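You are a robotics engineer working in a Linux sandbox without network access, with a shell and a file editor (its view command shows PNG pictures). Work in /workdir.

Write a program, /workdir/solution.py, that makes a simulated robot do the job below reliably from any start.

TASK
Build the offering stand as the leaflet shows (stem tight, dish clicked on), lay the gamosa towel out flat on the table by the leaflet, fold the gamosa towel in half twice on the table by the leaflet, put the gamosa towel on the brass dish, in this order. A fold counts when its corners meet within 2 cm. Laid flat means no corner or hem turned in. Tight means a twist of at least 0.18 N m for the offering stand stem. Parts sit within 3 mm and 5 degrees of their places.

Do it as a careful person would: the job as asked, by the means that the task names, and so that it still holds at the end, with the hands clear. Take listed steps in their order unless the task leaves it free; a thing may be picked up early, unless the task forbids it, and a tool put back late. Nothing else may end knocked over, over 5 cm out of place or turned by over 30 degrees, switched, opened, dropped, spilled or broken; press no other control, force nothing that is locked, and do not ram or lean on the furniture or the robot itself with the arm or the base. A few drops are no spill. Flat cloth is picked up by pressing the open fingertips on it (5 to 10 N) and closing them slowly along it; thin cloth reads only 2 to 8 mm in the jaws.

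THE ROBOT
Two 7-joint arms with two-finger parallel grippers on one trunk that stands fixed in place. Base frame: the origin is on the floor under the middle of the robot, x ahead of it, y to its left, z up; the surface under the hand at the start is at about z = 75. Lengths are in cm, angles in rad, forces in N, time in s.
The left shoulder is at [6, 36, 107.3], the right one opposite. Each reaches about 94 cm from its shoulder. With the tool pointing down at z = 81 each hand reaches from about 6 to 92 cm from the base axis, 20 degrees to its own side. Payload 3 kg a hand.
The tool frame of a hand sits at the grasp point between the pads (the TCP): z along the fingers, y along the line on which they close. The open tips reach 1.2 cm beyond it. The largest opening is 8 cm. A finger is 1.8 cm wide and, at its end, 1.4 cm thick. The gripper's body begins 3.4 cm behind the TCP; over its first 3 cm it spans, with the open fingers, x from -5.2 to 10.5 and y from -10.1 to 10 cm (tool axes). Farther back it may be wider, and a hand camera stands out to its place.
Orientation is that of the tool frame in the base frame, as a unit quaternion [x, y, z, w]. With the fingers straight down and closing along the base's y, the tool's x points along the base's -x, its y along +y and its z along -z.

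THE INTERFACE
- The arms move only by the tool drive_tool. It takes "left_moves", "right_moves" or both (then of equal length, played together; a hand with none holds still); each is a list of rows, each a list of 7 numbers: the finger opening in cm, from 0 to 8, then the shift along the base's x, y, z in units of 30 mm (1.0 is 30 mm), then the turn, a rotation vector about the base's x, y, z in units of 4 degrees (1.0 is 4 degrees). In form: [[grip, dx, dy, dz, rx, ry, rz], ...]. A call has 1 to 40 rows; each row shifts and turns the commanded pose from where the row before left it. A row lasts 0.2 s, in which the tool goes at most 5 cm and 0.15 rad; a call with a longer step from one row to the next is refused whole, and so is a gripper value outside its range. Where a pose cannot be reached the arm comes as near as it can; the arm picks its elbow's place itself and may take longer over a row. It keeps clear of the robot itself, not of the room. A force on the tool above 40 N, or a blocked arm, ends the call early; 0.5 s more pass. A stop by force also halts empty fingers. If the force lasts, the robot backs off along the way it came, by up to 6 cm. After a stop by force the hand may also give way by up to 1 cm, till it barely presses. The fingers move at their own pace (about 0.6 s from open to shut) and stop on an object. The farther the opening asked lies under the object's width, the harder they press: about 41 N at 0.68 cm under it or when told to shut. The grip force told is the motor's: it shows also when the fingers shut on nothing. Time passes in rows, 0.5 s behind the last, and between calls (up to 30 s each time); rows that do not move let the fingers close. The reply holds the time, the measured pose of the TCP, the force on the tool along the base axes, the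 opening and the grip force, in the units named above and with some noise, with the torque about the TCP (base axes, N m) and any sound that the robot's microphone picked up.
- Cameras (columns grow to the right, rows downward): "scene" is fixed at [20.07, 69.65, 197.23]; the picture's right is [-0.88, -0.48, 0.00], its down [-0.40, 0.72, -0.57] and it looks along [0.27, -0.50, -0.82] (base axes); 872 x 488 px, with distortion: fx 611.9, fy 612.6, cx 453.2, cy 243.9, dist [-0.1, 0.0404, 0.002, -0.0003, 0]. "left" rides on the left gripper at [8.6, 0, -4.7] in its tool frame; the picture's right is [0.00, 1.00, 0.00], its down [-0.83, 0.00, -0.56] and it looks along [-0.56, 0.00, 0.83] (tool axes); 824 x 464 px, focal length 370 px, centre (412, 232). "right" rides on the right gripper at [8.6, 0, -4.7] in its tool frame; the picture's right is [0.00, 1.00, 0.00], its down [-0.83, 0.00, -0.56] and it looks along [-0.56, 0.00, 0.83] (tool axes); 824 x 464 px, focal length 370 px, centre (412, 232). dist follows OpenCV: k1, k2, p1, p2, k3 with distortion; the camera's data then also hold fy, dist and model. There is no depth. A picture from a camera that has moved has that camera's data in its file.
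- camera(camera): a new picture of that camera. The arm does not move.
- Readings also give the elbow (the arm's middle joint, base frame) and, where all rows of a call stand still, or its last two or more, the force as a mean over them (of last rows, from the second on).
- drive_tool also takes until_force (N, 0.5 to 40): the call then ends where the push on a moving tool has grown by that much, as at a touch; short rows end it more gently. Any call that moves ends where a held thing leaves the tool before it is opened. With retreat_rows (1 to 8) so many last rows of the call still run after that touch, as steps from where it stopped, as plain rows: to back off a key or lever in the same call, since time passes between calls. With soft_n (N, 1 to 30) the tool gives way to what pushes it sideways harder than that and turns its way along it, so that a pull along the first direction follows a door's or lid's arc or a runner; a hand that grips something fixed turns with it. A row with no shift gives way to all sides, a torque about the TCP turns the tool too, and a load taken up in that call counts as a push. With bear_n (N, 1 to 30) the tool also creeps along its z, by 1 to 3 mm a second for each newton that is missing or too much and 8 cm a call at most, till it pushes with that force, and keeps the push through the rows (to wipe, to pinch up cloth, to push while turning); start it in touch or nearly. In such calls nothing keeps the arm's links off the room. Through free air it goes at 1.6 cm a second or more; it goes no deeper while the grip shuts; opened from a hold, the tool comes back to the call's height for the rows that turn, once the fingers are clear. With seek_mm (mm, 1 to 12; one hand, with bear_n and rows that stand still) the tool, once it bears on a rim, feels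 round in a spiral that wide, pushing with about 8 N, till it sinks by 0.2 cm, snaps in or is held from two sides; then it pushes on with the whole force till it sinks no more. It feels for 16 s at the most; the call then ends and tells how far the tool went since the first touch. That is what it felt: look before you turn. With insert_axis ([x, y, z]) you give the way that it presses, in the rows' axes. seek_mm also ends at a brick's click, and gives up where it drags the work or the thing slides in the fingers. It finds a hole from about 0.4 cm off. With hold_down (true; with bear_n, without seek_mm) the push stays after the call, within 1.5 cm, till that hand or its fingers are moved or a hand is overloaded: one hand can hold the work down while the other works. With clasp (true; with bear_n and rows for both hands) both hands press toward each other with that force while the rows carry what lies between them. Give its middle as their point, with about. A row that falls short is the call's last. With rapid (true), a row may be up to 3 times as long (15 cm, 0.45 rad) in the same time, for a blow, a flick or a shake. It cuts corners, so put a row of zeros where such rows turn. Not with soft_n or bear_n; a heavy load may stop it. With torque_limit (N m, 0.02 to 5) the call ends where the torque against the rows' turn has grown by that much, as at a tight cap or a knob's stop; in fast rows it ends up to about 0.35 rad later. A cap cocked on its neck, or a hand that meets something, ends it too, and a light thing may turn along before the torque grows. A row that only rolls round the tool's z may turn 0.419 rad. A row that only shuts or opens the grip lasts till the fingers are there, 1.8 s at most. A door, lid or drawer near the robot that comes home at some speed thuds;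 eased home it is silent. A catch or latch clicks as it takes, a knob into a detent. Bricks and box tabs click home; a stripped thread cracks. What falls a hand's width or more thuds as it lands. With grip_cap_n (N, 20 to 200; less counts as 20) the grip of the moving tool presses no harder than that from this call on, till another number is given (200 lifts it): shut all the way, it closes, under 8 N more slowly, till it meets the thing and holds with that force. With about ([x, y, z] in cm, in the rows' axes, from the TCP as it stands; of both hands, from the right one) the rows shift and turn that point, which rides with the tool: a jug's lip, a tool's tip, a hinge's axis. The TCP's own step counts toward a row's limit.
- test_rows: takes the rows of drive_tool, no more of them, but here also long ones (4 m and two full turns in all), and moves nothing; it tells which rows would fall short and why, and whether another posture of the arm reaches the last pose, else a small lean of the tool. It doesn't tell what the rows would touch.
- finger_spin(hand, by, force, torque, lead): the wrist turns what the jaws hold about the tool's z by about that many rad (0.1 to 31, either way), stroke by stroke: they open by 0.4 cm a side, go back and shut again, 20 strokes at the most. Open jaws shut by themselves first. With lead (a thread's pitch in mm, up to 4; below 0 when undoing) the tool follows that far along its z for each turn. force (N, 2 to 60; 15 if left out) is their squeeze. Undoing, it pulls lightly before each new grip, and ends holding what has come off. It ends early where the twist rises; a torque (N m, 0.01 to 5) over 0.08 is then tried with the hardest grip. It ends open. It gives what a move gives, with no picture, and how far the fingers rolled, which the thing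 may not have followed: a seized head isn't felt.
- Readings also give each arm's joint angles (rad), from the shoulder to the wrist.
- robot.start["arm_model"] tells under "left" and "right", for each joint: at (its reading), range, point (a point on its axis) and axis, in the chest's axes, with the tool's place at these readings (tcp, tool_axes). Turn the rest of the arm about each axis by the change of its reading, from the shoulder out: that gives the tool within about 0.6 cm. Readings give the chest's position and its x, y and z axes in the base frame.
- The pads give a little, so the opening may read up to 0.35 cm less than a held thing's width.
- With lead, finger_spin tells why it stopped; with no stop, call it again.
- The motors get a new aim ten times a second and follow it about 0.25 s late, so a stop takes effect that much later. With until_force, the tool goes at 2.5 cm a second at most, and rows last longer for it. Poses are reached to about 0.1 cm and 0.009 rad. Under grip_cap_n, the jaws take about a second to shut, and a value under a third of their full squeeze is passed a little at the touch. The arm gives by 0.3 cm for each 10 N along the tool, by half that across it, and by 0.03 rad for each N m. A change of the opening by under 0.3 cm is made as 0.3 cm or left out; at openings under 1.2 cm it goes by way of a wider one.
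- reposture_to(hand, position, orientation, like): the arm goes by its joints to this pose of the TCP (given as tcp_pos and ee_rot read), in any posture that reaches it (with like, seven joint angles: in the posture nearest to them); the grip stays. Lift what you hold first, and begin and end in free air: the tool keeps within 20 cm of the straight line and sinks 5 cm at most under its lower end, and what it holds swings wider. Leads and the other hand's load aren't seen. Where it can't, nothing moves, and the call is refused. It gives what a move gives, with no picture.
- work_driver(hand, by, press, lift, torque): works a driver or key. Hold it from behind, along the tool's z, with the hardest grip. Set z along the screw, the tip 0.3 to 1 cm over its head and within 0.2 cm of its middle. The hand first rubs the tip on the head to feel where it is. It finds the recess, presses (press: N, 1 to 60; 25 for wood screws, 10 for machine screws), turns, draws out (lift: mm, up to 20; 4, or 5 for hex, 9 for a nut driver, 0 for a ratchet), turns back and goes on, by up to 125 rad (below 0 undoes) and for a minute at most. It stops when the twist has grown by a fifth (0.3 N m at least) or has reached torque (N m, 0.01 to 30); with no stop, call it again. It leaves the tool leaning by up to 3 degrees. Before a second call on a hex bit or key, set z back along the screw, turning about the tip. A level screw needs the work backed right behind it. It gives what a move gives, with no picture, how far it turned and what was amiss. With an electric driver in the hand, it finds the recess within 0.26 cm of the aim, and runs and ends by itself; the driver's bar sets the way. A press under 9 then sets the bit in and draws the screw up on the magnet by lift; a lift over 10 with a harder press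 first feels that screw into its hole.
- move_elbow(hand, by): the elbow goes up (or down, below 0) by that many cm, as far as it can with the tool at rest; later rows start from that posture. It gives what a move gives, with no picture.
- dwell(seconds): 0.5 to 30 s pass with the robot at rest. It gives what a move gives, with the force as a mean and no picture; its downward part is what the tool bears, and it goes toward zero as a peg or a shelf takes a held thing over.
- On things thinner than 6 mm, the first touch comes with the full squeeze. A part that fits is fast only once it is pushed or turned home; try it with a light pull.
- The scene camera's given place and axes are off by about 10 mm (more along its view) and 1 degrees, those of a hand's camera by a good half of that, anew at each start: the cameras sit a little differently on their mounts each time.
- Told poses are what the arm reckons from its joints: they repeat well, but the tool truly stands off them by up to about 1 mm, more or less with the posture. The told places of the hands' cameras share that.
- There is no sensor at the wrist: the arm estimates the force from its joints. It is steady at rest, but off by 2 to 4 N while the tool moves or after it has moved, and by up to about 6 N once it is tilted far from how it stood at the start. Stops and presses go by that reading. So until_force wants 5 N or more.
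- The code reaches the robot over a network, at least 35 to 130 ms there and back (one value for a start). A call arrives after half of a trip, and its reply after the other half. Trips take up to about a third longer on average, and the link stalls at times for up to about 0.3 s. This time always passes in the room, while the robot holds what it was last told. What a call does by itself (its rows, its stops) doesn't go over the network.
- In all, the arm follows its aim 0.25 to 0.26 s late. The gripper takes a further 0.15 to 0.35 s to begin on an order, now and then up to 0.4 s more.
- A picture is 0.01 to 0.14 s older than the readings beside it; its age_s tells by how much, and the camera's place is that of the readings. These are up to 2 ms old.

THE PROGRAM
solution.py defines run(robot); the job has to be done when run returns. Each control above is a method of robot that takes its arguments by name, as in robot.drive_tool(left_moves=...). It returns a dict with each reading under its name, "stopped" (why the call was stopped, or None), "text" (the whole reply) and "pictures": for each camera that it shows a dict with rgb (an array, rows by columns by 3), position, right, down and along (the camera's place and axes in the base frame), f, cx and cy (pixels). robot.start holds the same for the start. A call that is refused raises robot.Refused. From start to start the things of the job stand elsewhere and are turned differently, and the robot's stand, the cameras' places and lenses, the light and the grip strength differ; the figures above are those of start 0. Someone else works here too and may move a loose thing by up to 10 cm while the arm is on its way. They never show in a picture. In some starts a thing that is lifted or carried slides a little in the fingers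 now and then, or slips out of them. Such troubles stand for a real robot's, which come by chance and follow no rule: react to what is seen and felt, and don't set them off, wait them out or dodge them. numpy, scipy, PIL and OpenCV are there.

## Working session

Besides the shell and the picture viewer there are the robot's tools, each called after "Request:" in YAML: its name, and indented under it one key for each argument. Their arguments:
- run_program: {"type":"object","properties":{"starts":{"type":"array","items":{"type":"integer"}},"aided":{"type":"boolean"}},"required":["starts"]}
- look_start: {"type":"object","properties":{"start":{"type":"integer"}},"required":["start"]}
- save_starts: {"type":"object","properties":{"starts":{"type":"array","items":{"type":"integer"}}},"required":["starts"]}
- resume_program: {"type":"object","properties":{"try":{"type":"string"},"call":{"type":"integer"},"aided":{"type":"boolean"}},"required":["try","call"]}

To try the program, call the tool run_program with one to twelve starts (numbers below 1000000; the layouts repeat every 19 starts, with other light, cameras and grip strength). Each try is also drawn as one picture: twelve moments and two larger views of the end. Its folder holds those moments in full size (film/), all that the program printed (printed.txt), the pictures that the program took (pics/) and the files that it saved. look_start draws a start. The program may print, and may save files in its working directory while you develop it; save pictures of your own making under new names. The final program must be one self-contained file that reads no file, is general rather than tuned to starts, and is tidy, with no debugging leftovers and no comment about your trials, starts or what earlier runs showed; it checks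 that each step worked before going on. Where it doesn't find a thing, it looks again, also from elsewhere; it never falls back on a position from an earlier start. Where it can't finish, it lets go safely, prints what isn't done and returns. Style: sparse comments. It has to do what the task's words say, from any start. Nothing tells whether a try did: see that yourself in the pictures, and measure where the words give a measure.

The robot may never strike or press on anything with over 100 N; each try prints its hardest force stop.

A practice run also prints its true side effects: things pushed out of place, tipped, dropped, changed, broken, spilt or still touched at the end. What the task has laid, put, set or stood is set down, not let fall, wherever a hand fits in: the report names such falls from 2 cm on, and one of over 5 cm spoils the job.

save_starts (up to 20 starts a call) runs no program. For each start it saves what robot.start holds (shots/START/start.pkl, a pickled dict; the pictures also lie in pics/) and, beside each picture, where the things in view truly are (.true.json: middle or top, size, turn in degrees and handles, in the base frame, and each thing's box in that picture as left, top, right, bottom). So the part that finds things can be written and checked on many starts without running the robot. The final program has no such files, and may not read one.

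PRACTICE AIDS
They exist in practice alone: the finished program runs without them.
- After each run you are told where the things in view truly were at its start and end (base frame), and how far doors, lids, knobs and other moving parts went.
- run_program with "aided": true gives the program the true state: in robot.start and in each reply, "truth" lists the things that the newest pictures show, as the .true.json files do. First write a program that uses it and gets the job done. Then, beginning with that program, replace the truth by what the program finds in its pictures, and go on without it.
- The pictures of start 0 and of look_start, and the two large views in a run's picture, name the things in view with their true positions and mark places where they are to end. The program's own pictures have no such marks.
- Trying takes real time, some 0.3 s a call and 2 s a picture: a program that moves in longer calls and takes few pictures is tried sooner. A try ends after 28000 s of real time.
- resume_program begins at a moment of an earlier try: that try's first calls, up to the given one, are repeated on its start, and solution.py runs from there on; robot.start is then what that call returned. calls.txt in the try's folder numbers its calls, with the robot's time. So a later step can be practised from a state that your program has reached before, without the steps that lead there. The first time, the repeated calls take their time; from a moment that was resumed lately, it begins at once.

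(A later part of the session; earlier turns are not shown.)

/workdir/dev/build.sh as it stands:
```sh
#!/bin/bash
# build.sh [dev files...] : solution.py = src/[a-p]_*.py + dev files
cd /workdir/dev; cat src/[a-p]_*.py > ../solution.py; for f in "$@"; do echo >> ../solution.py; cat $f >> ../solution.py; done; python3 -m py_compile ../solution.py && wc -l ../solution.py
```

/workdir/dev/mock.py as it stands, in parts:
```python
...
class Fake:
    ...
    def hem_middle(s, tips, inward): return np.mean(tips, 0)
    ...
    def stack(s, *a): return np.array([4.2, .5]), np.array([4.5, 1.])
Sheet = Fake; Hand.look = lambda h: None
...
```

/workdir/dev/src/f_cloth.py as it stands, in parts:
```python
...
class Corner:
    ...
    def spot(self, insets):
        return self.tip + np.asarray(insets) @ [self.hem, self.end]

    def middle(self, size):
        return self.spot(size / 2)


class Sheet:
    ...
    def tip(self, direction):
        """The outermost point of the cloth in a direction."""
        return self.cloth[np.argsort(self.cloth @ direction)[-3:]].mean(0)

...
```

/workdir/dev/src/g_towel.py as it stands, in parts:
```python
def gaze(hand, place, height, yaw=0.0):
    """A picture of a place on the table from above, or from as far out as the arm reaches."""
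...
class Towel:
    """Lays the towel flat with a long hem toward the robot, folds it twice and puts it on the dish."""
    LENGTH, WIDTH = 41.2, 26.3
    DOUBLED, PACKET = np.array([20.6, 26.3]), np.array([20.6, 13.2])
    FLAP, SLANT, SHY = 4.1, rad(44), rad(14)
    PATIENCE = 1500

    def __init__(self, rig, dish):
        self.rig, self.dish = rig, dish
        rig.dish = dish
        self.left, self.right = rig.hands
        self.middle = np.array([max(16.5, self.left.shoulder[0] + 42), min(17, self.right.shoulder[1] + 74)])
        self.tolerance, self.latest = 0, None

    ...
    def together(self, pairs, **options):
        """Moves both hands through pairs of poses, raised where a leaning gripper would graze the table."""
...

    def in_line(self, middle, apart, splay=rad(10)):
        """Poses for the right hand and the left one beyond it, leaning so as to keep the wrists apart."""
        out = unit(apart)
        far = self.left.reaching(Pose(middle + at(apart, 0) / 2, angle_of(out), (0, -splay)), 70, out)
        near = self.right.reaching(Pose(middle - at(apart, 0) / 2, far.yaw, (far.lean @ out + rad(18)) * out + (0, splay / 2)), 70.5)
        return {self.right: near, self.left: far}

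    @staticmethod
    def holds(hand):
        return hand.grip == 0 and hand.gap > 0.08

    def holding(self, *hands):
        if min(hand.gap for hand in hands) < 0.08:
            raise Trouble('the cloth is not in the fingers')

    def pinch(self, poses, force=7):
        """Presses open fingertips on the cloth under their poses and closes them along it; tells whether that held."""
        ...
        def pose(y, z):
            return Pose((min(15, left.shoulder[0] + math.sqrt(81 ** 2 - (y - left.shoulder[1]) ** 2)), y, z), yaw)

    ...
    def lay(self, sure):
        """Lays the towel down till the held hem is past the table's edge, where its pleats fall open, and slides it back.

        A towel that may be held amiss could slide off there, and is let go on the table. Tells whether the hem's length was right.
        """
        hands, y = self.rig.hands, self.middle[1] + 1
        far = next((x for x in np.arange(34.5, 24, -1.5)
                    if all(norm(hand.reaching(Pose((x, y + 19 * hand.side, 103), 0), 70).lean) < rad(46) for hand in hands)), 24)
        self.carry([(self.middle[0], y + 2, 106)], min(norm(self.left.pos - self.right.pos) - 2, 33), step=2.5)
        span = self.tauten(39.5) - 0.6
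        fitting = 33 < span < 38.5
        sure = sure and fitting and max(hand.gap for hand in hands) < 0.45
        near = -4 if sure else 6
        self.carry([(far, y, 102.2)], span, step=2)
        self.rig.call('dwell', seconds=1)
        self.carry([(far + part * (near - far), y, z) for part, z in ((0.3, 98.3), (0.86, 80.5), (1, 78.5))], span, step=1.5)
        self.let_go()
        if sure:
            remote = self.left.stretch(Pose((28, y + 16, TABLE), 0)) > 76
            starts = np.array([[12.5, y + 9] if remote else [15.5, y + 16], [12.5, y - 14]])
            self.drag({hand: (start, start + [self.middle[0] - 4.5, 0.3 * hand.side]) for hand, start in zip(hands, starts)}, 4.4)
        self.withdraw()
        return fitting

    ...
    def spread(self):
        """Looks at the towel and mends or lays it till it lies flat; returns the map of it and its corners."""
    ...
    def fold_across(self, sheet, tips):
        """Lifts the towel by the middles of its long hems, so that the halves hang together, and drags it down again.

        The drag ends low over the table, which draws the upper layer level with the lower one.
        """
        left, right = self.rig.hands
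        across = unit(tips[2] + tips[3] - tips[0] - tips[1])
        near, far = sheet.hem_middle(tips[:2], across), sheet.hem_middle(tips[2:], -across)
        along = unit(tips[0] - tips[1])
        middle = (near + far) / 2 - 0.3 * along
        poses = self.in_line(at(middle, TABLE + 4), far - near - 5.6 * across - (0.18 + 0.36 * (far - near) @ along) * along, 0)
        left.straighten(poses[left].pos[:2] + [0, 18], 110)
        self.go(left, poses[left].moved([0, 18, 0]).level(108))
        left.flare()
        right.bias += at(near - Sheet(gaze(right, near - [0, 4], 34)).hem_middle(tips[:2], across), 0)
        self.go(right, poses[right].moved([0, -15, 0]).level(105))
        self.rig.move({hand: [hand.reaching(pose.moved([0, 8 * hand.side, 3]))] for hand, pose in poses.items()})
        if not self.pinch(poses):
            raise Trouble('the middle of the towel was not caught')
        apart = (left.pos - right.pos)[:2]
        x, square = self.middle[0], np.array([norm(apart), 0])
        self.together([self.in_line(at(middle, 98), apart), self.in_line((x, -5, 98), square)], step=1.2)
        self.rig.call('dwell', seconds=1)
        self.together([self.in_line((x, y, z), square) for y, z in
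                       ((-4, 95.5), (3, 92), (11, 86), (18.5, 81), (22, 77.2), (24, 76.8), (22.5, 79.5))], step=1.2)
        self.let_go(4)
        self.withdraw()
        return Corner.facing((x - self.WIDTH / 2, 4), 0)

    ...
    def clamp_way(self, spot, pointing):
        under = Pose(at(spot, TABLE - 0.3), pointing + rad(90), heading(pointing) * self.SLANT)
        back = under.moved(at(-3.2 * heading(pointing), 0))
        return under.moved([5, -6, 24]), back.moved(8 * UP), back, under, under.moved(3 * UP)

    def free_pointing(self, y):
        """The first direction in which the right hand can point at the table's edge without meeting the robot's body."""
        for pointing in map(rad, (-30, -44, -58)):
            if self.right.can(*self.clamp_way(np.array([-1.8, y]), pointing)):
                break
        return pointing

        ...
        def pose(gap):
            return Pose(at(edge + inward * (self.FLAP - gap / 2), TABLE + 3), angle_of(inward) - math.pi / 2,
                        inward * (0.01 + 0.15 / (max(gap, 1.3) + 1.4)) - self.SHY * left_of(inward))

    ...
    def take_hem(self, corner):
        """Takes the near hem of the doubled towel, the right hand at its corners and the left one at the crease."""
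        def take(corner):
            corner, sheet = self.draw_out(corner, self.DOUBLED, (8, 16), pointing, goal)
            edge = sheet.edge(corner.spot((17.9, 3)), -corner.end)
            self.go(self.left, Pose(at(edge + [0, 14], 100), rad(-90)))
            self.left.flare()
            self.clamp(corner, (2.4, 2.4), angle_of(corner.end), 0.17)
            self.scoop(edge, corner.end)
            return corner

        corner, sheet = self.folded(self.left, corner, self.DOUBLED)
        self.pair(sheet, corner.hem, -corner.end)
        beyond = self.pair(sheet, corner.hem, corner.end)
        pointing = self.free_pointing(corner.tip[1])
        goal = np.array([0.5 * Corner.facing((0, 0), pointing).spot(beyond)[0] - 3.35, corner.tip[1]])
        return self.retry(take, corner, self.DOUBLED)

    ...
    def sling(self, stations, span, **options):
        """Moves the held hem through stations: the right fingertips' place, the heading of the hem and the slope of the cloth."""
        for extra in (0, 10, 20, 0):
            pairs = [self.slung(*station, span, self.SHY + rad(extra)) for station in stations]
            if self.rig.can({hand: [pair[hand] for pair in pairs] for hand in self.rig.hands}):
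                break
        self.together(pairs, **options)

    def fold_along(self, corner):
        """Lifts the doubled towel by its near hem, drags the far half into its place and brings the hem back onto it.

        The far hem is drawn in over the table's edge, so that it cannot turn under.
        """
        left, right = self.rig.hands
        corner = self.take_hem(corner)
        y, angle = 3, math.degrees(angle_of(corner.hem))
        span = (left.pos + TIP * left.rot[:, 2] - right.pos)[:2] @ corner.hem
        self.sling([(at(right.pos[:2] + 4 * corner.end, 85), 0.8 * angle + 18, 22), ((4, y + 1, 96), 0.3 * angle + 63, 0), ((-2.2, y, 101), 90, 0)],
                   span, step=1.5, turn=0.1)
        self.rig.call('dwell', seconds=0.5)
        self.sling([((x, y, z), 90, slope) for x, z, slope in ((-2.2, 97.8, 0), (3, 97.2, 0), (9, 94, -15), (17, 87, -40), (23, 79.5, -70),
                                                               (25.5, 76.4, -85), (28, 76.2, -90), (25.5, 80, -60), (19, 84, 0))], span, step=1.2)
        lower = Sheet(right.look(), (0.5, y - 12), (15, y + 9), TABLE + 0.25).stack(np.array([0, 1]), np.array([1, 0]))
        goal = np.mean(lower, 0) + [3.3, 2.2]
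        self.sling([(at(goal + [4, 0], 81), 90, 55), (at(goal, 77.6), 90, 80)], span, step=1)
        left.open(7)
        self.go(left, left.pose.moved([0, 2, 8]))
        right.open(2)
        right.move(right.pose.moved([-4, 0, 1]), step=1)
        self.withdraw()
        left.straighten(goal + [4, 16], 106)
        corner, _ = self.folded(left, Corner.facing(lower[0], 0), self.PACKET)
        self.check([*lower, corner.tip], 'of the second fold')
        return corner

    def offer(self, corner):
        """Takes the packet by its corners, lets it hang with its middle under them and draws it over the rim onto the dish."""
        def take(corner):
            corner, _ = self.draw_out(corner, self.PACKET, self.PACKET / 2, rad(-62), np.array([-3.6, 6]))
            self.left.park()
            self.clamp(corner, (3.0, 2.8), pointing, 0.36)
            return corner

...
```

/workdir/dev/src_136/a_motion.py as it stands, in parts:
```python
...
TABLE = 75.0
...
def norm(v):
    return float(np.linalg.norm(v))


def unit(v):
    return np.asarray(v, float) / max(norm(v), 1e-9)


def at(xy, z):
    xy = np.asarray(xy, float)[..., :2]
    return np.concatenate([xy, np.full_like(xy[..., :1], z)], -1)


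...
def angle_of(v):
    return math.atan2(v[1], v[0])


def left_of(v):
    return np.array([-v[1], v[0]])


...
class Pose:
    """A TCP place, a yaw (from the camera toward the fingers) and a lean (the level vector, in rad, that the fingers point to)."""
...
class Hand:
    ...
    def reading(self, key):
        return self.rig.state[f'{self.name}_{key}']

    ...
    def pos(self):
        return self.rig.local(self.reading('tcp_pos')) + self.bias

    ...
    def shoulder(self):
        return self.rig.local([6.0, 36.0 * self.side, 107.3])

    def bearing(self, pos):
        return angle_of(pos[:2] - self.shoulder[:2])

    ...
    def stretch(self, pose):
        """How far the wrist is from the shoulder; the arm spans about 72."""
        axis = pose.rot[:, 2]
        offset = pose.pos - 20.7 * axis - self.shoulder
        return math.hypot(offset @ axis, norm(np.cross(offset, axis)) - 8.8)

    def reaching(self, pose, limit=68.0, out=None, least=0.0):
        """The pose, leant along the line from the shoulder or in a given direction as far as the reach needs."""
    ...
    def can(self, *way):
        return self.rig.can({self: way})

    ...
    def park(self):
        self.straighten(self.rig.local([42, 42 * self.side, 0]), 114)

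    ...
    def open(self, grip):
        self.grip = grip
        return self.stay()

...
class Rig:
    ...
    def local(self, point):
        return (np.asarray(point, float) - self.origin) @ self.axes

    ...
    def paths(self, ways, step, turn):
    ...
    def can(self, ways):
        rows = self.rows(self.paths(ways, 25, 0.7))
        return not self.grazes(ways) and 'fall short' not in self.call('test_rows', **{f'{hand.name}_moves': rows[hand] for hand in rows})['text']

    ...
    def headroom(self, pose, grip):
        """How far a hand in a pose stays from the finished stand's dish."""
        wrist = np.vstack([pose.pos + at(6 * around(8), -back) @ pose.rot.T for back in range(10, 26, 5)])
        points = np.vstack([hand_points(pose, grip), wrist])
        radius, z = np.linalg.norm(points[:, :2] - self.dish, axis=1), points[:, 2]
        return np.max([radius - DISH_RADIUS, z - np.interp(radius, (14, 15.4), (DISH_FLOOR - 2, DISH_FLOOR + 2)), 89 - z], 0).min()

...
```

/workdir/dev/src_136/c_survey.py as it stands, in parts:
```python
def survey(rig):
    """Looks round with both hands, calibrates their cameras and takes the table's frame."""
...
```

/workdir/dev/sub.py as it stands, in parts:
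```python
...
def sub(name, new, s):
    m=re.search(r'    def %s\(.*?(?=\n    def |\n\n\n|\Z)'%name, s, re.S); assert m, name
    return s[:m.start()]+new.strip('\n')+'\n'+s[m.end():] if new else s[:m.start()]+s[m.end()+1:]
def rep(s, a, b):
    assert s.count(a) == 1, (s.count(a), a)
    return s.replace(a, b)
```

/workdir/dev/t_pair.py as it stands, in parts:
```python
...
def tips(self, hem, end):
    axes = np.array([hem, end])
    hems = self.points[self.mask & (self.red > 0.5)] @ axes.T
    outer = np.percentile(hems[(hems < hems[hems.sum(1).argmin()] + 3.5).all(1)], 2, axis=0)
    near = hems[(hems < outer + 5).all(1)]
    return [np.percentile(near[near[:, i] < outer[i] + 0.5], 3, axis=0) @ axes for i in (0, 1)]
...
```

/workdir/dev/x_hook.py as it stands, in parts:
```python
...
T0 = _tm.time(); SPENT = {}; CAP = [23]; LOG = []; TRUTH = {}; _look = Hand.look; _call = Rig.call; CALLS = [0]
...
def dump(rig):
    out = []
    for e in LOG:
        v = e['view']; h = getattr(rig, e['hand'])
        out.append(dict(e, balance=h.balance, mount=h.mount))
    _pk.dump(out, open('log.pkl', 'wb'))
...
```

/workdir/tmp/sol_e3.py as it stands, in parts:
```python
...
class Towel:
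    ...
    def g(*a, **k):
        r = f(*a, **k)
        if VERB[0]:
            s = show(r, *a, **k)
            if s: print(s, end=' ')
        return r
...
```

```bash
cd /workdir/dev; cp -r src src_139; cat > /tmp/e2.py <<'EOF'
exec(open('/workdir/dev/sub.py').read())
p='/workdir/dev/src/g_towel.py'; s=open(p).read()
s=rep(s,'''    """Lays the towel flat with a long hem toward the robot, folds it twice and puts it on the dish."""
''','''    """Lays the towel flat with a long hem toward the robot, folds it twice and puts it on the dish.

    A robot that stands askew, off the table's right corner, works nearer to the dish and takes the far hem with its right hand.
    """
''')
s=rep(s,'''min(17, self.right.shoulder[1] + 74)])
''','''min(17, self.right.shoulder[1] + 73)])
        self.askew = self.left.bearing(self.middle) > 0
        self.near, self.far = (self.left, self.right) if self.askew else (self.right, self.left)
''')
s=sub('in_line','''
    def in_line(self, middle, apart, splay=rad(10)):
        """Poses for the near hand and the far one beyond it, leaning so as to keep the wrists apart."""
        out, half = unit(apart), at(apart, 0) / 2
        if self.askew:
            far = self.far.reaching(Pose(middle + half, angle_of(out) + math.pi, rad(15) * out), 71.3, left_of(out))
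            return {self.near: Pose(middle - half, angle_of(out), far.lean + rad(3) * out), self.far: far}
        far = self.far.reaching(Pose(middle + half, angle_of(out), (0, -splay)), 70, out)
        near = self.near.reaching(Pose(middle - half, far.yaw, (far.lean @ out + rad(18)) * out + (0, splay / 2)), 70.5)
        return {self.near: near, self.far: far}
''',s)
s=rep(s,'''            remote = self.left.stretch(Pose((28, y + 16, TABLE), 0)) > 76
            starts = np.array([[12.5, y + 9] if remote else [15.5, y + 16], [12.5, y - 14]])
''','''            starts = np.array([[12.5, y + 11], [12.5, y - 11]] if self.askew else [[15.5, y + 16], [12.5, y - 14]])
''')
s=rep(s,'''        poses = self.in_line(at(middle, TABLE + 4), far - near - 5.6 * across - (0.18 + 0.36 * (far - near) @ along) * along, 0)
''','''        skew, shift, seen, inward = (0, -6, tips[2:], -across) if self.askew else (0.18, 0, tips[:2], across)
        poses = self.in_line(at(middle, TABLE + 4), far - near - 5.6 * across - (skew + 0.36 * (far - near) @ along) * along, 0)
''')
s=rep(s,'''        right.bias += at(near - Sheet(gaze(right, near - [0, 4], 34)).hem_middle(tips[:2], across), 0)
''','''        mark = sheet.hem_middle(seen, inward)
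        right.bias += at(mark - Sheet(gaze(right, mark - [0, 4], 34)).hem_middle(seen, inward), 0)
''')
s=rep(s,'''        apart = (left.pos - right.pos)[:2]
        x, square = self.middle[0], np.array([norm(apart), 0])
        self.together([self.in_line(at(middle, 98), apart), self.in_line((x, -5, 98), square)], step=1.2)
''','''        apart = (self.far.pos - self.near.pos)[:2]
        x, square = self.middle[0], np.array([norm(apart), 0])
        self.together([self.in_line(at(middle, 98), apart), self.in_line((x, shift - 5, 98), square)], step=1.2)
''')
s=rep(s,'''self.in_line((x, y, z), square) for''','''self.in_line((x, shift + y, z), square) for''')
s=rep(s,'''(x - self.WIDTH / 2, 4), 0)''','''(x - self.WIDTH / 2, shift + 4), 0)''')
s=rep(s,'''            if self.right.can(*self.clamp_way(''','''            if self.askew or self.right.can(*self.clamp_way(''')
s=rep(s,'''.spot(beyond)[0] - 3.35, corner.tip[1]])''','''.spot(beyond)[0] - 3.35, max(corner.tip[1], 1)])''')
s=rep(s,'''        y, angle = 3, math.degrees(angle_of(corner.hem))
''','''        angle = math.degrees(angle_of(corner.hem))
        y, reach, early = (0.5, 0.95, 0.6) if self.askew else (3, 1, 0.2)
''')
s=rep(s,'''85), 0.8 * angle + 18, 22)''','''85), angle + early * (90 - angle), 22)''')
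s=rep(s,'''        self.sling([((x, y, z), 90, slope) for x, z, slope in ((-2.2, 97.8, 0), (3, 97.2, 0), (9, 94, -15), (17, 87, -40), (23, 79.5, -70),
                                                               (25.5, 76.4, -85), (28, 76.2, -90), (25.5, 80, -60), (19, 84, 0))], span, step=1.2)
''','''        stations = ((-2.2, 97.8, 0), (3, 97.2, 0), (9, 94, -15), (17, 87, -40), (23, 79.5, -70),
                    (25.5, 76.4, -85), (28, 76.2, -90), (25.5, 80, -60), (19, 84, 0))
        self.sling([((reach * x, y, z), 90, slope) for x, z, slope in stations], span, step=1.2)
''')
s=rep(s,'''np.array([-3.6, 6]))''','''np.array([-3.6, 3 if self.askew else 6]))''')
open(p,'w').write(s)
EOF
python3 /tmp/e2.py; timeout 100 python3 mock.py | tail -8
cat > x_res.py <<'EOF'
CAP[0] = 7
_d0 = Rig.drive
def _d1(self, rows, **o):
    try: return _d0(self, rows, **o)
    except Short:
        import inspect
        print('    by', [f.function for f in inspect.stack()[2:7]], [(h.name[0], h.pos.round().tolist(), round(math.degrees(h.pose.yaw)), np.degrees(h.pose.lean).round().tolist(), self.local(h.reading('elbow')).round().tolist()) for h in self.hands]); raise
Rig.drive = _d1
def run(robot):
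    rig = Rig(robot)
    try:
        for h in rig.hands: h.yaw = h.pose.yaw
        survey(rig)
        rig.right.park()
        t = Towel(rig, rig.local([47, -33.9, 0])[:2]); t.tolerance = 3.5
        print(t.middle, t.dish, t.askew)
        Towel.unbend = lambda *a: None
        t.offer(t.fold_along(t.fold_across(*t.spread())))
    except (SystemExit, Trouble) as e: print('STOP', e)
    finally: dump(rig); print('\nEND', _tm.time() - T0)
EOF
./build.sh x_hook.py x_tow.py x_res.py
```

```text
52.5 0 (21.5, -27) first the way would graze the dish ['turn_out', 'go', 'move', 'move']
2049 ../solution.py
Traceback (most recent call last):
  File "/workdir/dev/mock.py", line 47, in <module>
    try: f()
         ~^^
  File "/workdir/dev/mock.py", line 44, in <lambda>
    for name, f in (('first', lambda: (t.pinch_corner(L, C(22, 30, 200, 1)), t.trail(0, (21, 103), (41.5, 95)), gaze(R, np.array([16, 13]), 34, rad(70)), t.turn_out(Fake()), t.pinch_corner(R, C(14, 8, 90)), t.lay(True))),
                                                                                                                                                          ~~~~~~~~~~^^^^^^^^
  File "sol", line 1440, in turn_out
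  File "sol", line 1329, in go
  File "sol", line 195, in move
  File "sol", line 329, in move
Trouble: the way would graze the dish

During handling of the above exception, another exception occurred:

Traceback (most recent call last):
  File "/workdir/dev/mock.py", line 49, in <module>
    print(X0, y0, dish, name, e, [x.name for x in traceback.extract_tb(e.__traceback__)[2:]]); t.recover()
                                                                                               ~~~~~~~~~^^
  File "sol", line 1687, in recover
TypeError: Towel.holds() takes 1 positional argument but 2 were given
```

```bash
cd /workdir/dev; python3 - <<'EOF'
exec(open('/workdir/dev/sub.py').read())
p='/workdir/dev/src/g_towel.py'; s=open(p).read()
s=rep(s,'''    def holds(hand):''','''    @staticmethod
    def holds(hand):''')
open(p,'w').write(s)
EOF
diff src_139/g_towel.py src/g_towel.py | head -120; timeout 100 python3 mock.py | tail -12; ./build.sh x_hook.py x_tow.py x_res.py
```

```text
15c15,18
<     """Lays the towel flat with a long hem toward the robot, folds it twice and puts it on the dish."""
---
>     """Lays the towel flat with a long hem toward the robot, folds it twice and puts it on the dish.
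> 
>     A robot that stands askew, off the table's right corner, works nearer to the dish and takes the far hem with its right hand.
>     """
25c28,30
<         self.middle = np.array([max(16.5, self.left.shoulder[0] + 42), min(17, self.right.shoulder[1] + 74)])
---
>         self.middle = np.array([max(16.5, self.left.shoulder[0] + 42), min(17, self.right.shoulder[1] + 73)])
>         self.askew = self.left.bearing(self.middle) > 0
>         self.near, self.far = (self.left, self.right) if self.askew else (self.right, self.left)
48,52c53,60
<         """Poses for the right hand and the left one beyond it, leaning so as to keep the wrists apart."""
<         out = unit(apart)
<         far = self.left.reaching(Pose(middle + at(apart, 0) / 2, angle_of(out), (0, -splay)), 70, out)
<         near = self.right.reaching(Pose(middle - at(apart, 0) / 2, far.yaw, (far.lean @ out + rad(18)) * out + (0, splay / 2)), 70.5)
<         return {self.right: near, self.left: far}
---
>         """Poses for the near hand and the far one beyond it, leaning so as to keep the wrists apart."""
>         out, half = unit(apart), at(apart, 0) / 2
>         if self.askew:
>             far = self.far.reaching(Pose(middle + half, angle_of(out) + math.pi, rad(15) * out), 71.3, left_of(out))
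>             return {self.near: Pose(middle - half, angle_of(out), far.lean + rad(3) * out), self.far: far}
>         far = self.far.reaching(Pose(middle + half, angle_of(out), (0, -splay)), 70, out)
>         near = self.near.reaching(Pose(middle - half, far.yaw, (far.lean @ out + rad(18)) * out + (0, splay / 2)), 70.5)
>         return {self.near: near, self.far: far}
222,223c230
<             remote = self.left.stretch(Pose((28, y + 16, TABLE), 0)) > 76
<             starts = np.array([[12.5, y + 9] if remote else [15.5, y + 16], [12.5, y - 14]])
---
>             starts = np.array([[12.5, y + 11], [12.5, y - 11]] if self.askew else [[15.5, y + 16], [12.5, y - 14]])
425c432,433
<         poses = self.in_line(at(middle, TABLE + 4), far - near - 5.6 * across - (0.18 + 0.36 * (far - near) @ along) * along, 0)
---
>         skew, shift, seen, inward = (0, -6, tips[2:], -across) if self.askew else (0.18, 0, tips[:2], across)
>         poses = self.in_line(at(middle, TABLE + 4), far - near - 5.6 * across - (skew + 0.36 * (far - near) @ along) * along, 0)
429c437,438
<         right.bias += at(near - Sheet(gaze(right, near - [0, 4], 34)).hem_middle(tips[:2], across), 0)
---
>         mark = sheet.hem_middle(seen, inward)
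>         right.bias += at(mark - Sheet(gaze(right, mark - [0, 4], 34)).hem_middle(seen, inward), 0)
434c443
<         apart = (left.pos - right.pos)[:2]
---
>         apart = (self.far.pos - self.near.pos)[:2]
436c445
<         self.together([self.in_line(at(middle, 98), apart), self.in_line((x, -5, 98), square)], step=1.2)
---
>         self.together([self.in_line(at(middle, 98), apart), self.in_line((x, shift - 5, 98), square)], step=1.2)
438c447
<         self.together([self.in_line((x, y, z), square) for y, z in
---
>         self.together([self.in_line((x, shift + y, z), square) for y, z in
442c451
<         return Corner.facing((x - self.WIDTH / 2, 4), 0)
---
>         return Corner.facing((x - self.WIDTH / 2, shift + 4), 0)
479c488
<             if self.right.can(*self.clamp_way(np.array([-1.8, y]), pointing)):
---
>             if self.askew or self.right.can(*self.clamp_way(np.array([-1.8, y]), pointing)):
541c550
<         goal = np.array([0.5 * Corner.facing((0, 0), pointing).spot(beyond)[0] - 3.35, corner.tip[1]])
---
>         goal = np.array([0.5 * Corner.facing((0, 0), pointing).spot(beyond)[0] - 3.35, max(corner.tip[1], 1)])
566c575,576
<         y, angle = 3, math.degrees(angle_of(corner.hem))
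---
>         angle = math.degrees(angle_of(corner.hem))
>         y, reach, early = (0.5, 0.95, 0.6) if self.askew else (3, 1, 0.2)
568c578
<         self.sling([(at(right.pos[:2] + 4 * corner.end, 85), 0.8 * angle + 18, 22), ((4, y + 1, 96), 0.3 * angle + 63, 0), ((-2.2, y, 101), 90, 0)],
---
>         self.sling([(at(right.pos[:2] + 4 * corner.end, 85), angle + early * (90 - angle), 22), ((4, y + 1, 96), 0.3 * angle + 63, 0), ((-2.2, y, 101), 90, 0)],
571,572c581,583
<         self.sling([((x, y, z), 90, slope) for x, z, slope in ((-2.2, 97.8, 0), (3, 97.2, 0), (9, 94, -15), (17, 87, -40), (23, 79.5, -70),
<                                                                (25.5, 76.4, -85), (28, 76.2, -90), (25.5, 80, -60), (19, 84, 0))], span, step=1.2)
---
>         stations = ((-2.2, 97.8, 0), (3, 97.2, 0), (9, 94, -15), (17, 87, -40), (23, 79.5, -70),
>                     (25.5, 76.4, -85), (28, 76.2, -90), (25.5, 80, -60), (19, 84, 0))
>         self.sling([((reach * x, y, z), 90, slope) for x, z, slope in stations], span, step=1.2)
589c600
<             corner, _ = self.draw_out(corner, self.PACKET, self.PACKET / 2, rad(-62), np.array([-3.6, 6]))
---
>             corner, _ = self.draw_out(corner, self.PACKET, self.PACKET / 2, rad(-62), np.array([-3.6, 3 if self.askew else 6]))
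47.5 -5 (21.5, -27) first the way would graze the dish ['turn_out', 'go', 'move', 'move']
37.5 -10 (21.5, -27) first the way would graze the dish ['turn_out', 'go', 'move', 'move']
37.5 -10 (21.5, -27) smooth the way would graze the dish ['unbend', 'go', 'move', 'move']
37.5 10 (21.5, -27) first the way would graze the dish ['turn_out', 'go', 'move', 'move']
32.5 0 (21.5, -27) first the way would graze the dish ['turn_out', 'go', 'move', 'move']
27.5 -5 (21.5, -27) first the way would graze the dish ['turn_out', 'go', 'move', 'move']
50.9 5.9 (21.5, -27) first the way would graze the dish ['lay', 'carry', 'together', 'move']
50.9 5.9 (21.5, -27) smooth the way would graze the dish ['unbend', 'go', 'move', 'move']
50.9 5.9 (21.5, -27) all the way would graze the dish ['fold_across', 'together', 'move']
50.9 5.9 (27, -31) first the way would graze the dish ['lay', 'carry', 'together', 'move']
50.9 5.9 (27, -31) smooth the way would graze the dish ['unbend', 'go', 'move', 'move']
ok
2050 ../solution.py
```

```bash
cd /workdir/dev; sed -i 's/self.right.shoulder\[1\] + 73)/self.right.shoulder[1] + 74)/' src/g_towel.py; cat mock.py | sed -n 1,52p | cut -c1-220; grep -h -o "STATE [0-9]* {'dish': [^}]*" ../runs/*_start{11,30,49,68,87,106,125,144,163,182,201,220,239}/printed.txt 2>/dev/null
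```

```text
# smoke test: perfect kinematics, pictures replayed from a logged try
import sys, glob, pickle, numpy as np
src = ''.join(open(f).read() for f in sorted(glob.glob('/workdir/dev/src/[a-p]_*.py')))
exec(compile(src, 'sol', 'exec'))
np.set_printoptions(precision=1, suppress=True)
class Robot:
    class Refused(Exception): pass
    def __init__(s):
        s.p = {h: np.array([47., y, 109]) for h, y in (('left', 22), ('right', -30))}
        s.r = {h: Rotation.from_quat([0, 1, 0, 0]) for h in s.p}; s.g = {h: 8. for h in s.p}; s.n = 0; s.start = s.reply()
    def reply(s):
        d = dict(stopped=None, text='', clock=0); s.n += 1
        for h in s.p: d.update({h + '_tcp_pos': s.p[h].tolist(), h + '_ee_rot': s.r[h].as_quat().tolist(), h + '_finger_gap': max(s.g[h], .37), h + '_force': [0, 0, 0]})
        return d
    def drive_tool(s, **k):
        for h in s.p:
            rows = k.get(h + '_moves', []); assert len(rows) <= 40
            for row in rows:
                assert np.linalg.norm(row[1:4]) * 3 <= 5.001 and np.linalg.norm(row[4:]) * rad(4) < .42, row
                s.g[h] = row[0]; s.p[h] = s.p[h] + np.array(row[1:4]) * 3; s.r[h] = Rotation.from_rotvec(np.array(row[4:]) * 4, degrees=True) * s.r[h]
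                s.p[h][2] = max(s.p[h][2], 75.0 if s.p[h][0] < X0 else 76.2)
        return s.reply()
    def reposture_to(s, hand, position, orientation, like): s.p[hand] = np.array(position); s.r[hand] = Rotation.from_quat(orientation); return s.reply()
    def __getattr__(s, n): return lambda **k: s.reply()
class Fake:
    cloth = grid((13, 3), (19, 35), .25).reshape(-1, 2); mask = None
    def __init__(s, *a): pass
    def again(s, c): return c
    def amount(s, *a): return np.ones(1)
    def hem_middle(s, tips, inward): return np.mean(tips, 0)
    def edge(s, p, d): return p + 3 * d
    def stack(s, *a): return np.array([4.2, .5]), np.array([4.5, 1.])
Sheet = Fake; Hand.look = lambda h: None
Towel.check = lambda *a: None; Towel.pair = lambda *a: np.zeros(2)
def folded(self, hand, corner, size, level=TABLE):
    gaze(hand, corner.middle(size) - [2, 3], level - TABLE + 17 + 0.7 * size[1]); return corner, Fake()
Towel.folded = folded
C = lambda x, y, a, s=-1: Corner(np.array([x, y]), heading(rad(a)), heading(rad(a + 90 * s)))
import traceback
for X0, y0, yaw in ((52.5, 0, 0), (47.5, -5, 0), (37.5, -10, 0), (37.5, 10, 0), (32.5, 0, 0), (27.5, -5, 0), (50.9, 5.9, -45)):
    for dish in ((21.5, -27), (27, -31)):
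        rig = Rig(Robot()); rig.adopt_frame(np.array([X0, y0]), rad(yaw)); L, R = rig.hands; L.park(); R.park(); t = Towel(rig, np.array(dish, float))
        tips = [t.middle + v for v in ((-13.1, 20.6), (-13.1, -20.6), (13.1, -20.6), (13.1, 20.6))]
        for name, f in (('first', lambda: (t.pinch_corner(L, C(22, 30, 200, 1)), t.trail(0, (21, 103), (41.5, 95)), gaze(R, np.array([16, 13]), 34, rad(70)), t.turn_out(Fake()), t.pinch_corner(R, C(14, 8, 90)), t.lay(Tru
            ('smooth', lambda: (gaze(L, t.middle - [1, 0], 48), t.unbend(C(*tips[2], 90, 1)), t.unbend(C(*tips[1], 90, -1)), t.smooth(tips), t.untuck(tips), t.scatter(0), gaze(L, t.middle - [1, 0], 48))),
            ('all', lambda: t.offer(t.fold_along(t.fold_across(Fake(), tips)))), ('rec', t.recover)):
            try: f()
            except Trouble as e:
                print(X0, y0, dish, name, e, [x.name for x in traceback.extract_tb(e.__traceback__)[2:]]); t.recover()
print('ok')
STATE 188 {'dish': [25.96, -28.74]
STATE 189 {'dish': [26.26, -29.73]
STATE 182 {'dish': [26.11, -27.48]
STATE 183 {'dish': [25.39, -29.06]
```

```bash
cd /workdir/dev; python3 - <<'EOF'
s=open('mock.py').read()
s=s.replace("((52.5, 0, 0), (47.5, -5, 0), (37.5, -10, 0), (37.5, 10, 0), (32.5, 0, 0), (27.5, -5, 0), (50.9, 5.9, -45))","((50.9, 5.9, -45),)").replace("((21.5, -27), (27, -31))","((26.1, -27.5), (25.4, -29), (25.4, -30.9))")
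s=s.replace("import traceback\n","""import traceback, inspect
def grazes(self, ways):
    for hand, path in self.paths(ways, 2.5, 0.14).items():
        r = [self.headroom(p, hand.grip) for p in path]; p = path[np.argmin(r)]
        if min(r) < min(1.2, r[0] - .1): print('  ', self.dish, hand.name, '%.1f' % min(r), p.pos, round(math.degrees(p.yaw)), np.degrees(p.lean), [f.function for f in inspect.stack()[2:6]])
        far = max(path, key=hand.stretch)
        if hand.stretch(far) > 71.4 and self.dish[1] == -29: print('   far', hand.name, '%.1f' % hand.stretch(far), far.pos, np.degrees(far.lean), [f.function for f in inspect.stack()[2:6]])
    return False
Rig.grazes = grazes
""")
open('mock11.py','w').write(s)
EOF
timeout 100 python3 mock11.py
```

```text
Traceback (most recent call last):
  File "/workdir/dev/mock11.py", line 50, in <module>
    rig = Rig(Robot()); rig.adopt_frame(np.array([X0, y0]), rad(yaw)); L, R = rig.hands; L.park(); R.park(); t = Towel(rig, np.array(dish, float))
                                                                                         ~~~~~~^^
  File "sol", line 232, in park
  File "sol", line 217, in straighten
  File "sol", line 211, in rise
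  File "sol", line 198, in can
  File "sol", line 300, in can
  File "/workdir/dev/mock11.py", line 42, in grazes
    r = [self.headroom(p, hand.grip) for p in path]; p = path[np.argmin(r)]
         ~~~~~~~~~~~~~^^^^^^^^^^^^^^
  File "sol", line 317, in headroom
TypeError: unsupported operand type(s) for -: 'float' and 'NoneType'
```

```bash
cd /workdir/dev; sed -i 's/    for hand, path in self.paths(ways, 2.5, 0.14).items():$/    for hand, path in self.paths(ways, 2.5, 0.14).items() if self.dish is not None else ():/' mock11.py; timeout 100 python3 mock11.py
```

```text
   [ 26.1 -27.5] right -0.8 [12.9 -5.8 86.4] 45 [0. 0.] ['together', 'carry', 'lay', '<lambda>']
   [ 26.1 -27.5] right -1.1 [25.7 -4.1 87.6] 104 [0. 0.] ['move', 'go', 'unbend', '<lambda>']
   [ 26.1 -27.5] right -1.1 [28.8 -7.2 76.7] 104 [0. 0.] ['move', 'unbend', '<lambda>', '<module>']
   [ 26.1 -27.5] right -1.0 [28.5 -6.8 76. ] 104 [0. 0.] ['move', 'touch', 'unbend', '<lambda>']
   [ 26.1 -27.5] right 1.2 [15.5 -2.4 90.4] 76 [0. 0.] ['withdraw', 'untuck', '<lambda>', '<module>']
   [ 26.1 -27.5] right 0.5 [26.8 -1.  90.5] 180 [15.  0.] ['together', 'fold_across', '<lambda>', '<module>']
   [ 25.4 -29. ] right -1.0 [14.2 -5.8 88.4] 45 [0. 0.] ['together', 'carry', 'lay', '<lambda>']
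   [ 25.4 -29. ] right 0.2 [25.7 -4.1 90. ] 104 [0. 0.] ['move', 'go', 'unbend', '<lambda>']
   [ 25.4 -29. ] right -1.0 [30.3 -8.7 76.7] 104 [0. 0.] ['move', 'unbend', '<lambda>', '<module>']
   [ 25.4 -29. ] right -1.2 [28.5 -6.8 88.1] 104 [0. 0.] ['can', 'rise', 'straighten', 'park']
   [ 25.4 -29. ] right -1.2 [28.5 -6.8 88.1] 104 [0. 0.] ['move', 'rise', 'straighten', 'park']
   [ 25.4 -29. ] right 0.9 [26.8 -3.  92. ] 180 [15.  0.] ['together', 'fold_across', '<lambda>', '<module>']
   far left 71.9 [ 12.5  -1.  112. ] [-24.2   0. ] ['can', 'rise', 'straighten', 'park']
   far left 71.9 [ 12.5  -1.  112. ] [-24.2   0. ] ['move', 'rise', 'straighten', 'park']
   [ 25.4 -30.9] right 0.3 [15.5 -5.8 90.4] 45 [0. 0.] ['together', 'carry', 'lay', '<lambda>']
   [ 25.4 -30.9] right -0.4 [25.7 -4.1 87.6] 104 [0. 0.] ['move', 'go', 'unbend', '<lambda>']
   [ 25.4 -30.9] right 0.9 [30.3 -8.7 76.7] 104 [0. 0.] ['move', 'unbend', '<lambda>', '<module>']
   [ 25.4 -30.9] right -0.1 [28.5 -6.8 85.7] 104 [0. 0.] ['can', 'rise', 'straighten', 'park']
   [ 25.4 -30.9] right -0.1 [28.5 -6.8 85.7] 104 [0. 0.] ['move', 'rise', 'straighten', 'park']
ok
```

```bash
cd /workdir/dev; python3 - <<'EOF'
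exec(open('/workdir/dev/sub.py').read())
p='/workdir/dev/src/g_towel.py'; s=open(p).read()
s=rep(s,'(0, -6, tips[2:], -across)','(0, -5.5, tips[2:], -across)')
s=rep(s,'''        hands, y = self.rig.hands, self.middle[1] + 1
''','''        aside = 1.5 * self.askew
        hands, y = self.rig.hands, self.middle[1] + 1 + aside
''')
s=rep(s,'[self.middle[0] - 4.5, 0.3 * hand.side]','[self.middle[0] - 4.5, 0.3 * hand.side - aside]')
s=rep(s,'[[12.5, y + 11], [12.5, y - 11]]','[[12.5, y + 10], [12.5, y - 11]]')
open(p,'w').write(s)
EOF
timeout 100 python3 mock11.py | grep -v "unbend\|rise"; ./build.sh x_hook.py x_tow.py x_res.py
```

```text
   [ 26.1 -27.5] right -0.5 [13.6 -4.3 88.4] 45 [0. 0.] ['together', 'carry', 'lay', '<lambda>']
   [ 26.1 -27.5] right 1.2 [15.5 -2.4 90.4] 76 [0. 0.] ['withdraw', 'untuck', '<lambda>', '<module>']
   [ 26.1 -27.5] right 0.6 [26.8 -9.5 95.5] 180 [15.  0.] ['together', 'fold_across', '<lambda>', '<module>']
   [ 25.4 -29. ] right 0.2 [14.8 -4.3 90.4] 45 [0. 0.] ['together', 'carry', 'lay', '<lambda>']
   [ 25.4 -29. ] right 0.9 [26.8 -2.5 92. ] 180 [15.  0.] ['together', 'fold_across', '<lambda>', '<module>']
ok
2051 ../solution.py
```

Request:
resume_program:
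  try: "139_start258"
  call: 323
  aided: true

```text
start 258: the program ran to its end; ended at 550 s after 0 calls; force stops 0; side effects: none; picture: runs/140_start258/film.png
truly, at the start (base frame, cm): offering stand foot middle [48.1, -34.0, 80.3], turned -132.0 degrees; petal ring middle [44.9, -13.0, 75.6], turned -67.0 degrees; silver collar middle [35.5, -19.0, 76.0], turned -58.0 degrees; offering stand stem middle [29.0, -25.5, 77.4], turned 154.0 degrees; brass dish middle [63.6, -12.7, 76.7], turned -135.0 degrees; gamosa towel middle [80.8, 13.6, 76.9], its own corners [[79.1, 20.8, 76.1], [70.0, 11.8, 78.3], [72.1, 1.5, 76.1], [88.5, 13.1, 75.1]], 28% lying open; table by the leaflet top [66.8, -10.3, 75.0], turned -135.0 degrees; brass dish top [63.6, -12.7, 76.5], turned -135.0 degrees; offering stand leaflet middle [84.8, -28.3, 88.3], turned -135.0 degrees
truly, at the end (base frame, cm): offering stand foot middle [47.0, -33.9, 80.3], turned -141.0 degrees; petal ring middle [47.0, -33.9, 82.0], turned -76.0 degrees; brass dish middle [47.0, -33.9, 91.8], turned 179.0 degrees; gamosa towel middle [71.1, 3.7, 75.1], its own corners [[67.3, -20.3, 75.1], [94.0, 11.0, 75.1], [73.8, 28.0, 75.6], [47.9, -3.0, 75.4]], 99% lying open; table by the leaflet top [66.8, -10.3, 75.0], turned -135.0 degrees; brass dish top [47.0, -33.9, 91.5], turned 179.0 degrees
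CAP
STOP 

END 583.8126304149628
```

```bash
cd /workdir/dev; sed -i 's/^    rig = Rig(robot)$/    global T0\n    rig = Rig(robot); robot.dwell(seconds=0.5); T0 = _tm.time()/' x_res.py; ./build.sh x_hook.py x_tow.py x_res.py
```

```text
2052 ../solution.py
```

Request:
resume_program:
  try: "139_start258"
  call: 323
  aided: true

```text
start 258: the program ran to its end; ended at 796 s after 129 calls; force stops 0; side effects: none; picture: runs/141_start258/film.png
truly, at the start (base frame, cm): offering stand foot middle [48.1, -34.0, 80.3], turned -132.0 degrees; petal ring middle [44.9, -13.0, 75.6], turned -67.0 degrees; silver collar middle [35.5, -19.0, 76.0], turned -58.0 degrees; offering stand stem middle [29.0, -25.5, 77.4], turned 154.0 degrees; brass dish middle [63.6, -12.7, 76.7], turned -135.0 degrees; gamosa towel middle [80.8, 13.6, 76.9], its own corners [[79.1, 20.8, 76.1], [70.0, 11.8, 78.3], [72.1, 1.5, 76.1], [88.5, 13.1, 75.1]], 28% lying open; table by the leaflet top [66.8, -10.3, 75.0], turned -135.0 degrees; brass dish top [63.6, -12.7, 76.5], turned -135.0 degrees; offering stand leaflet middle [84.8, -28.3, 88.3], turned -135.0 degrees
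truly, at the end (base frame, cm): offering stand foot middle [47.0, -33.9, 80.3], turned -141.0 degrees; petal ring middle [47.0, -33.9, 82.0], turned -76.0 degrees; brass dish middle [47.0, -33.9, 91.8], turned 179.0 degrees; gamosa towel middle [46.9, -33.1, 92.0], its own corners [[38.1, -40.6, 91.7], [37.7, -40.0, 91.7], [37.7, -40.3, 92.0], [38.3, -40.9, 92.3]], 27% lying open; table by the leaflet top [66.8, -10.3, 75.0], turned -135.0 degrees; brass dish top [47.0, -33.9, 91.5], turned 179.0 degrees
~r [16.5  12.66] [ 25.24 -30.99] True
<4.4,-8.6L1.0 0.9,31.7R0.9 26.9,33.8L0.8 30.1,-7.5R0.7> b-0.17 b-0.22 b0.60 b0.24 ~r 
 W28 04 smooth 30.4,-6.8,75.1 27.2,33.9,75.1 0.6,32.3,75.6 4.2,-9.2,75.1 1.0 75.9  <27.4,33.8L0.9 1.0,32.3R0.9 4.5,-9.4L0.9 30.6,-7.2R0.8> b-0.04 b-0.16 b0.34 b0.28 ~l p0.23/0.23 ~r 
 W59 05 fold_across 30.0,0.5,75.2 29.5,0.7,75.1 3.0,0.2,75.1 3.4,-0.3,75.3 0.52 76.3  PAIRS 0.5 0.6 tc3.6,-0.2@90:1.0 out30.0,0.3 top29.7,0.3 chk0.4 chk0.8 out3.1,-0.3 top3.5,-0.2 chk0.7 chk0.5 tc-3.1,0.9@60:1.0 
 W69 06 draw_out 20.0,-11.8,75.2 19.7,-11.4,75.1 -2.9,1.5,73.1 -3.1,1.0,74.3 0.51 76.4  PAIRS 0.5 1.3 c0.26 l0.49 A[ 1.9 -1.9] D[ 2.2 -2.3] out2.6,-1.0 top3.3,-0.8 ~r ~l tc4.1,-1.6@92:1.0 chk1.6 
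 W106 08 packet 3.6,-0.9,75.1 3.2,-0.4,75.2 3.3,-1.1,75.3 3.9,-1.5,75.6 0.26 77.2  SPREAD 1.2/1.3 tc-3.6,2.6@30:1.0 
 W114 08 draw_out -2.8,3.4,73.5 -2.5,4.0,74.0 -3.2,3.7,74.3 -3.5,2.9,74.5 0.27 77.3  SPREAD 1.4/1.5 ~l c0.43 tc23.9,-42.0@117:1.0 out23.2,-42.5 top23.9,-42.0 chk0.9 
 W128 09 offer 23.6,-42.0,91.7 22.9,-41.9,91.7 23.1,-42.1,92.0 24.0,-42.1,92.3 0.27 93.4  SPREAD 1.1/1.2 
END 344.26665329933167
```

```bash
cd /workdir/dev; for d in src_129 src_132 src_133 src_136; do echo $d; grep -n "poses = self.in_line\|far = self.left.reaching(Pose(middle\|near = self.right.reaching(Pose(middle\|middle = (near + far)\|self.in_line((x" -A0 $d/g_towel.py | cut -c1-200;  grep -n "(-4, 95.5)" $d/g_towel.py; done; python3 - <<'EOF'
import re,glob,numpy as np
np.set_printoptions(precision=2,suppress=True)
for run in ('127','128','129','130','131','132','133','136','141'):
    R=[]
    for f in sorted(glob.glob('/workdir/runs/%s_*/printed.txt'%run)):
        for m in re.finditer(r'W\d+ \d+ fold_across (\S+) (\S+) (\S+) (\S+) ',open(f).read()):
            k=np.array([[float(x) for x in g.split(',')] for g in m.groups()])
            k=k[np.argsort(k[:,0])]; n,fa=k[:2],k[2:]
            if np.linalg.norm(n[0]-n[1])>5: continue
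            # lower = the one sticking out toward the robot
            R.append([*(n[0]-n[1])[:2],*(fa[0]-fa[1])[:2], np.degrees(np.arctan2(*(fa[0]-n[0])[1::-1])),np.degrees(np.arctan2(*(fa[1]-n[1])[1::-1])), n[0][0], n[1][0], fa[0][0], fa[1][0]])
    if R: print(run,len(R),'median',np.median(R,0)); 
    if run in('133','136'): print(np.array(R))
EOF
```

```text
src_129
49:        far = self.left.reaching(Pose(middle + at(apart, 0) / 2, angle_of(out), (0, -splay)), 70, out)
50:        near = self.right.reaching(Pose(middle - at(apart, 0) / 2, far.yaw, (far.lean @ out + rad(18)) * out + (0, splay / 2)), 70.5)
--
365:        middle = (near + far) / 2 - 0.3 * along
366:        poses = self.in_line(at(middle, TABLE + 4), far - near - 5.6 * across - 0.36 * ((far - near) @ along) * along, 0)
--
376:        self.together([self.in_line(at(middle, 98), apart), self.in_line((x, -5, 98), square)], step=1.2)
--
378:        self.together([self.in_line((x, y, z), square) for y, z in
379:                       ((-4, 95.5), (3, 92), (11, 86), (18.5, 81), (22, 77.2), (24, 76.8), (22.5, 79.5))], step=1.2)
src_132
49:        far = self.left.reaching(Pose(middle + at(apart, 0) / 2, angle_of(out), (0, -splay)), 70, out)
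50:        near = self.right.reaching(Pose(middle - at(apart, 0) / 2, far.yaw, (far.lean @ out + rad(18)) * out + (0, splay / 2)), 70.5)
--
360:        middle = (near + far) / 2 - 0.45 * along
361:        poses = self.in_line(at(middle, TABLE + 4), far - near - 5.6 * across + (0.3 - 0.36 * (far - near) @ along) * along, 0)
--
371:        self.together([self.in_line(at(middle, 98), apart), self.in_line((x, -5, 98), square)], step=1.2)
--
373:        self.together([self.in_line((x, y, z), square) for y, z in
374:                       ((-4, 95.5), (3, 92), (11, 86), (18.5, 81), (22, 77.2), (24, 76.8), (22.5, 79.5))], step=1.2)
src_133
49:        far = self.left.reaching(Pose(middle + at(apart, 0) / 2, angle_of(out), (0, -splay)), 70, out)
50:        near = self.right.reaching(Pose(middle - at(apart, 0) / 2, far.yaw, (far.lean @ out + rad(18)) * out + (0, splay / 2)), 70.5)
--
378:        middle = (near + far) / 2 - 0.3 * along
379:        poses = self.in_line(at(middle, TABLE + 4), far - near - 5.6 * across - (0.18 + 0.36 * (far - near) @ along) * along, 0)
--
390:        self.together([self.in_line(at(middle, 98), apart), self.in_line((x, -5, 98), square)], step=1.2)
--
392:        self.together([self.in_line((x, y, z), square) for y, z in
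393:                       ((-4, 95.5), (3, 92), (11, 86), (18.5, 81), (22, 77.2), (24, 76.8), (22.5, 79.5))], step=1.2)
src_136
50:        far = self.left.reaching(Pose(middle + at(apart, 0) / 2, angle_of(out), (0, -splay)), 70, out)
51:        near = self.right.reaching(Pose(middle - at(apart, 0) / 2, far.yaw, (far.lean @ out + rad(18)) * out + (0, splay / 2)), 70.5)
--
414:        middle = (near + far) / 2 - 0.3 * along
415:        poses = self.in_line(at(middle, TABLE + 4), far - near - 5.6 * across - (0.18 + 0.36 * (far - near) @ along) * along, 0)
--
426:        self.together([self.in_line(at(middle, 98), apart), self.in_line((x, -5, 98), square)], step=1.2)
--
428:        self.together([self.in_line((x, y, z), square) for y, z in
429:                       ((-4, 95.5), (3, 92), (11, 86), (18.5, 81), (22, 77.2), (24, 76.8), (22.5, 79.5))], step=1.2)
129 12 median [-0.7   0.5  -0.85  0.45 -1.51 -1.08  2.35  3.05 28.85 29.6 ]
132 9 median [-1.4   0.6  -1.4   0.6  -6.27 -2.37  0.7   2.3  27.2  28.9 ]
133 9 median [-0.9   0.7  -0.9   0.4  -1.08 -0.86  2.3   3.7  28.9  29.8 ]
[[-1.1   0.7  -1.1   0.5  -1.29 -0.86  1.9   3.   28.6  29.7 ]
 [-0.9   0.6  -0.9   0.3   0.    0.65  2.9   3.8  29.5  30.4 ]
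 [-1.7  -0.3  -0.9   0.4  -1.08 -2.66  2.    3.7  28.6  29.5 ]
 [-0.8   0.7  -0.9   0.6  -0.86 -0.64  2.3   3.1  28.9  29.8 ]
 [-1.    0.7  -1.    0.4  -1.51 -0.86  2.2   3.2  28.7  29.7 ]
 [-0.8   0.6  -0.6   0.3  -1.3  -0.65  6.    6.8  32.5  33.1 ]
 [-0.5   0.7  -0.8   0.6  -1.08 -0.86  2.2   2.7  28.7  29.5 ]
 [-1.    0.7  -1.1   0.   -0.86  0.64  6.7   7.7  33.3  34.4 ]
 [-0.8   0.5  -1.    0.6  -0.86 -1.07  6.6   7.4  33.1  34.1 ]]
136 11 median [-1.    0.8  -1.    0.4  -1.51 -0.65  2.4   3.3  28.9  29.8 ]
[[-1.1   0.9  -1.    0.2  -1.94 -0.43  2.2   3.3  28.8  29.8 ]
 [-0.9   0.8  -1.2   0.4  -1.74 -0.86  2.5   3.4  28.9  30.1 ]
 [-1.2   0.9  -0.9   0.6  -0.86 -0.22  2.3   3.5  28.9  29.8 ]
 [-1.4   2.5  -1.5   0.4  -7.61 -3.05  1.1   2.5  27.3  28.8 ]
 [-0.9   0.4  -0.8   0.4  -0.65 -0.65  2.4   3.3  29.   29.8 ]
 [-0.9   1.   -0.8   0.2  -2.37 -0.65  2.3   3.2  28.9  29.7 ]
 [-1.2   0.9  -1.    0.5  -1.28 -0.43  6.2   7.4  33.   34.  ]
 [-0.7   0.3  -1.    0.6  -1.09 -1.73  2.5   3.2  28.7  29.7 ]
 [-1.    0.6  -1.    0.2  -1.51 -0.65  2.4   3.4  28.9  29.9 ]
 [-1.1   0.6  -1.3   0.1   0.43  1.51  3.    4.1  29.4  30.7 ]
 [-0.6   0.6  -0.6   0.1  -2.57 -1.5   2.1   2.7  28.8  29.4 ]]
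141 1 median [-0.4   0.5  -0.5   0.2   1.08  1.72  3.    3.4  29.5  30.  ]
```

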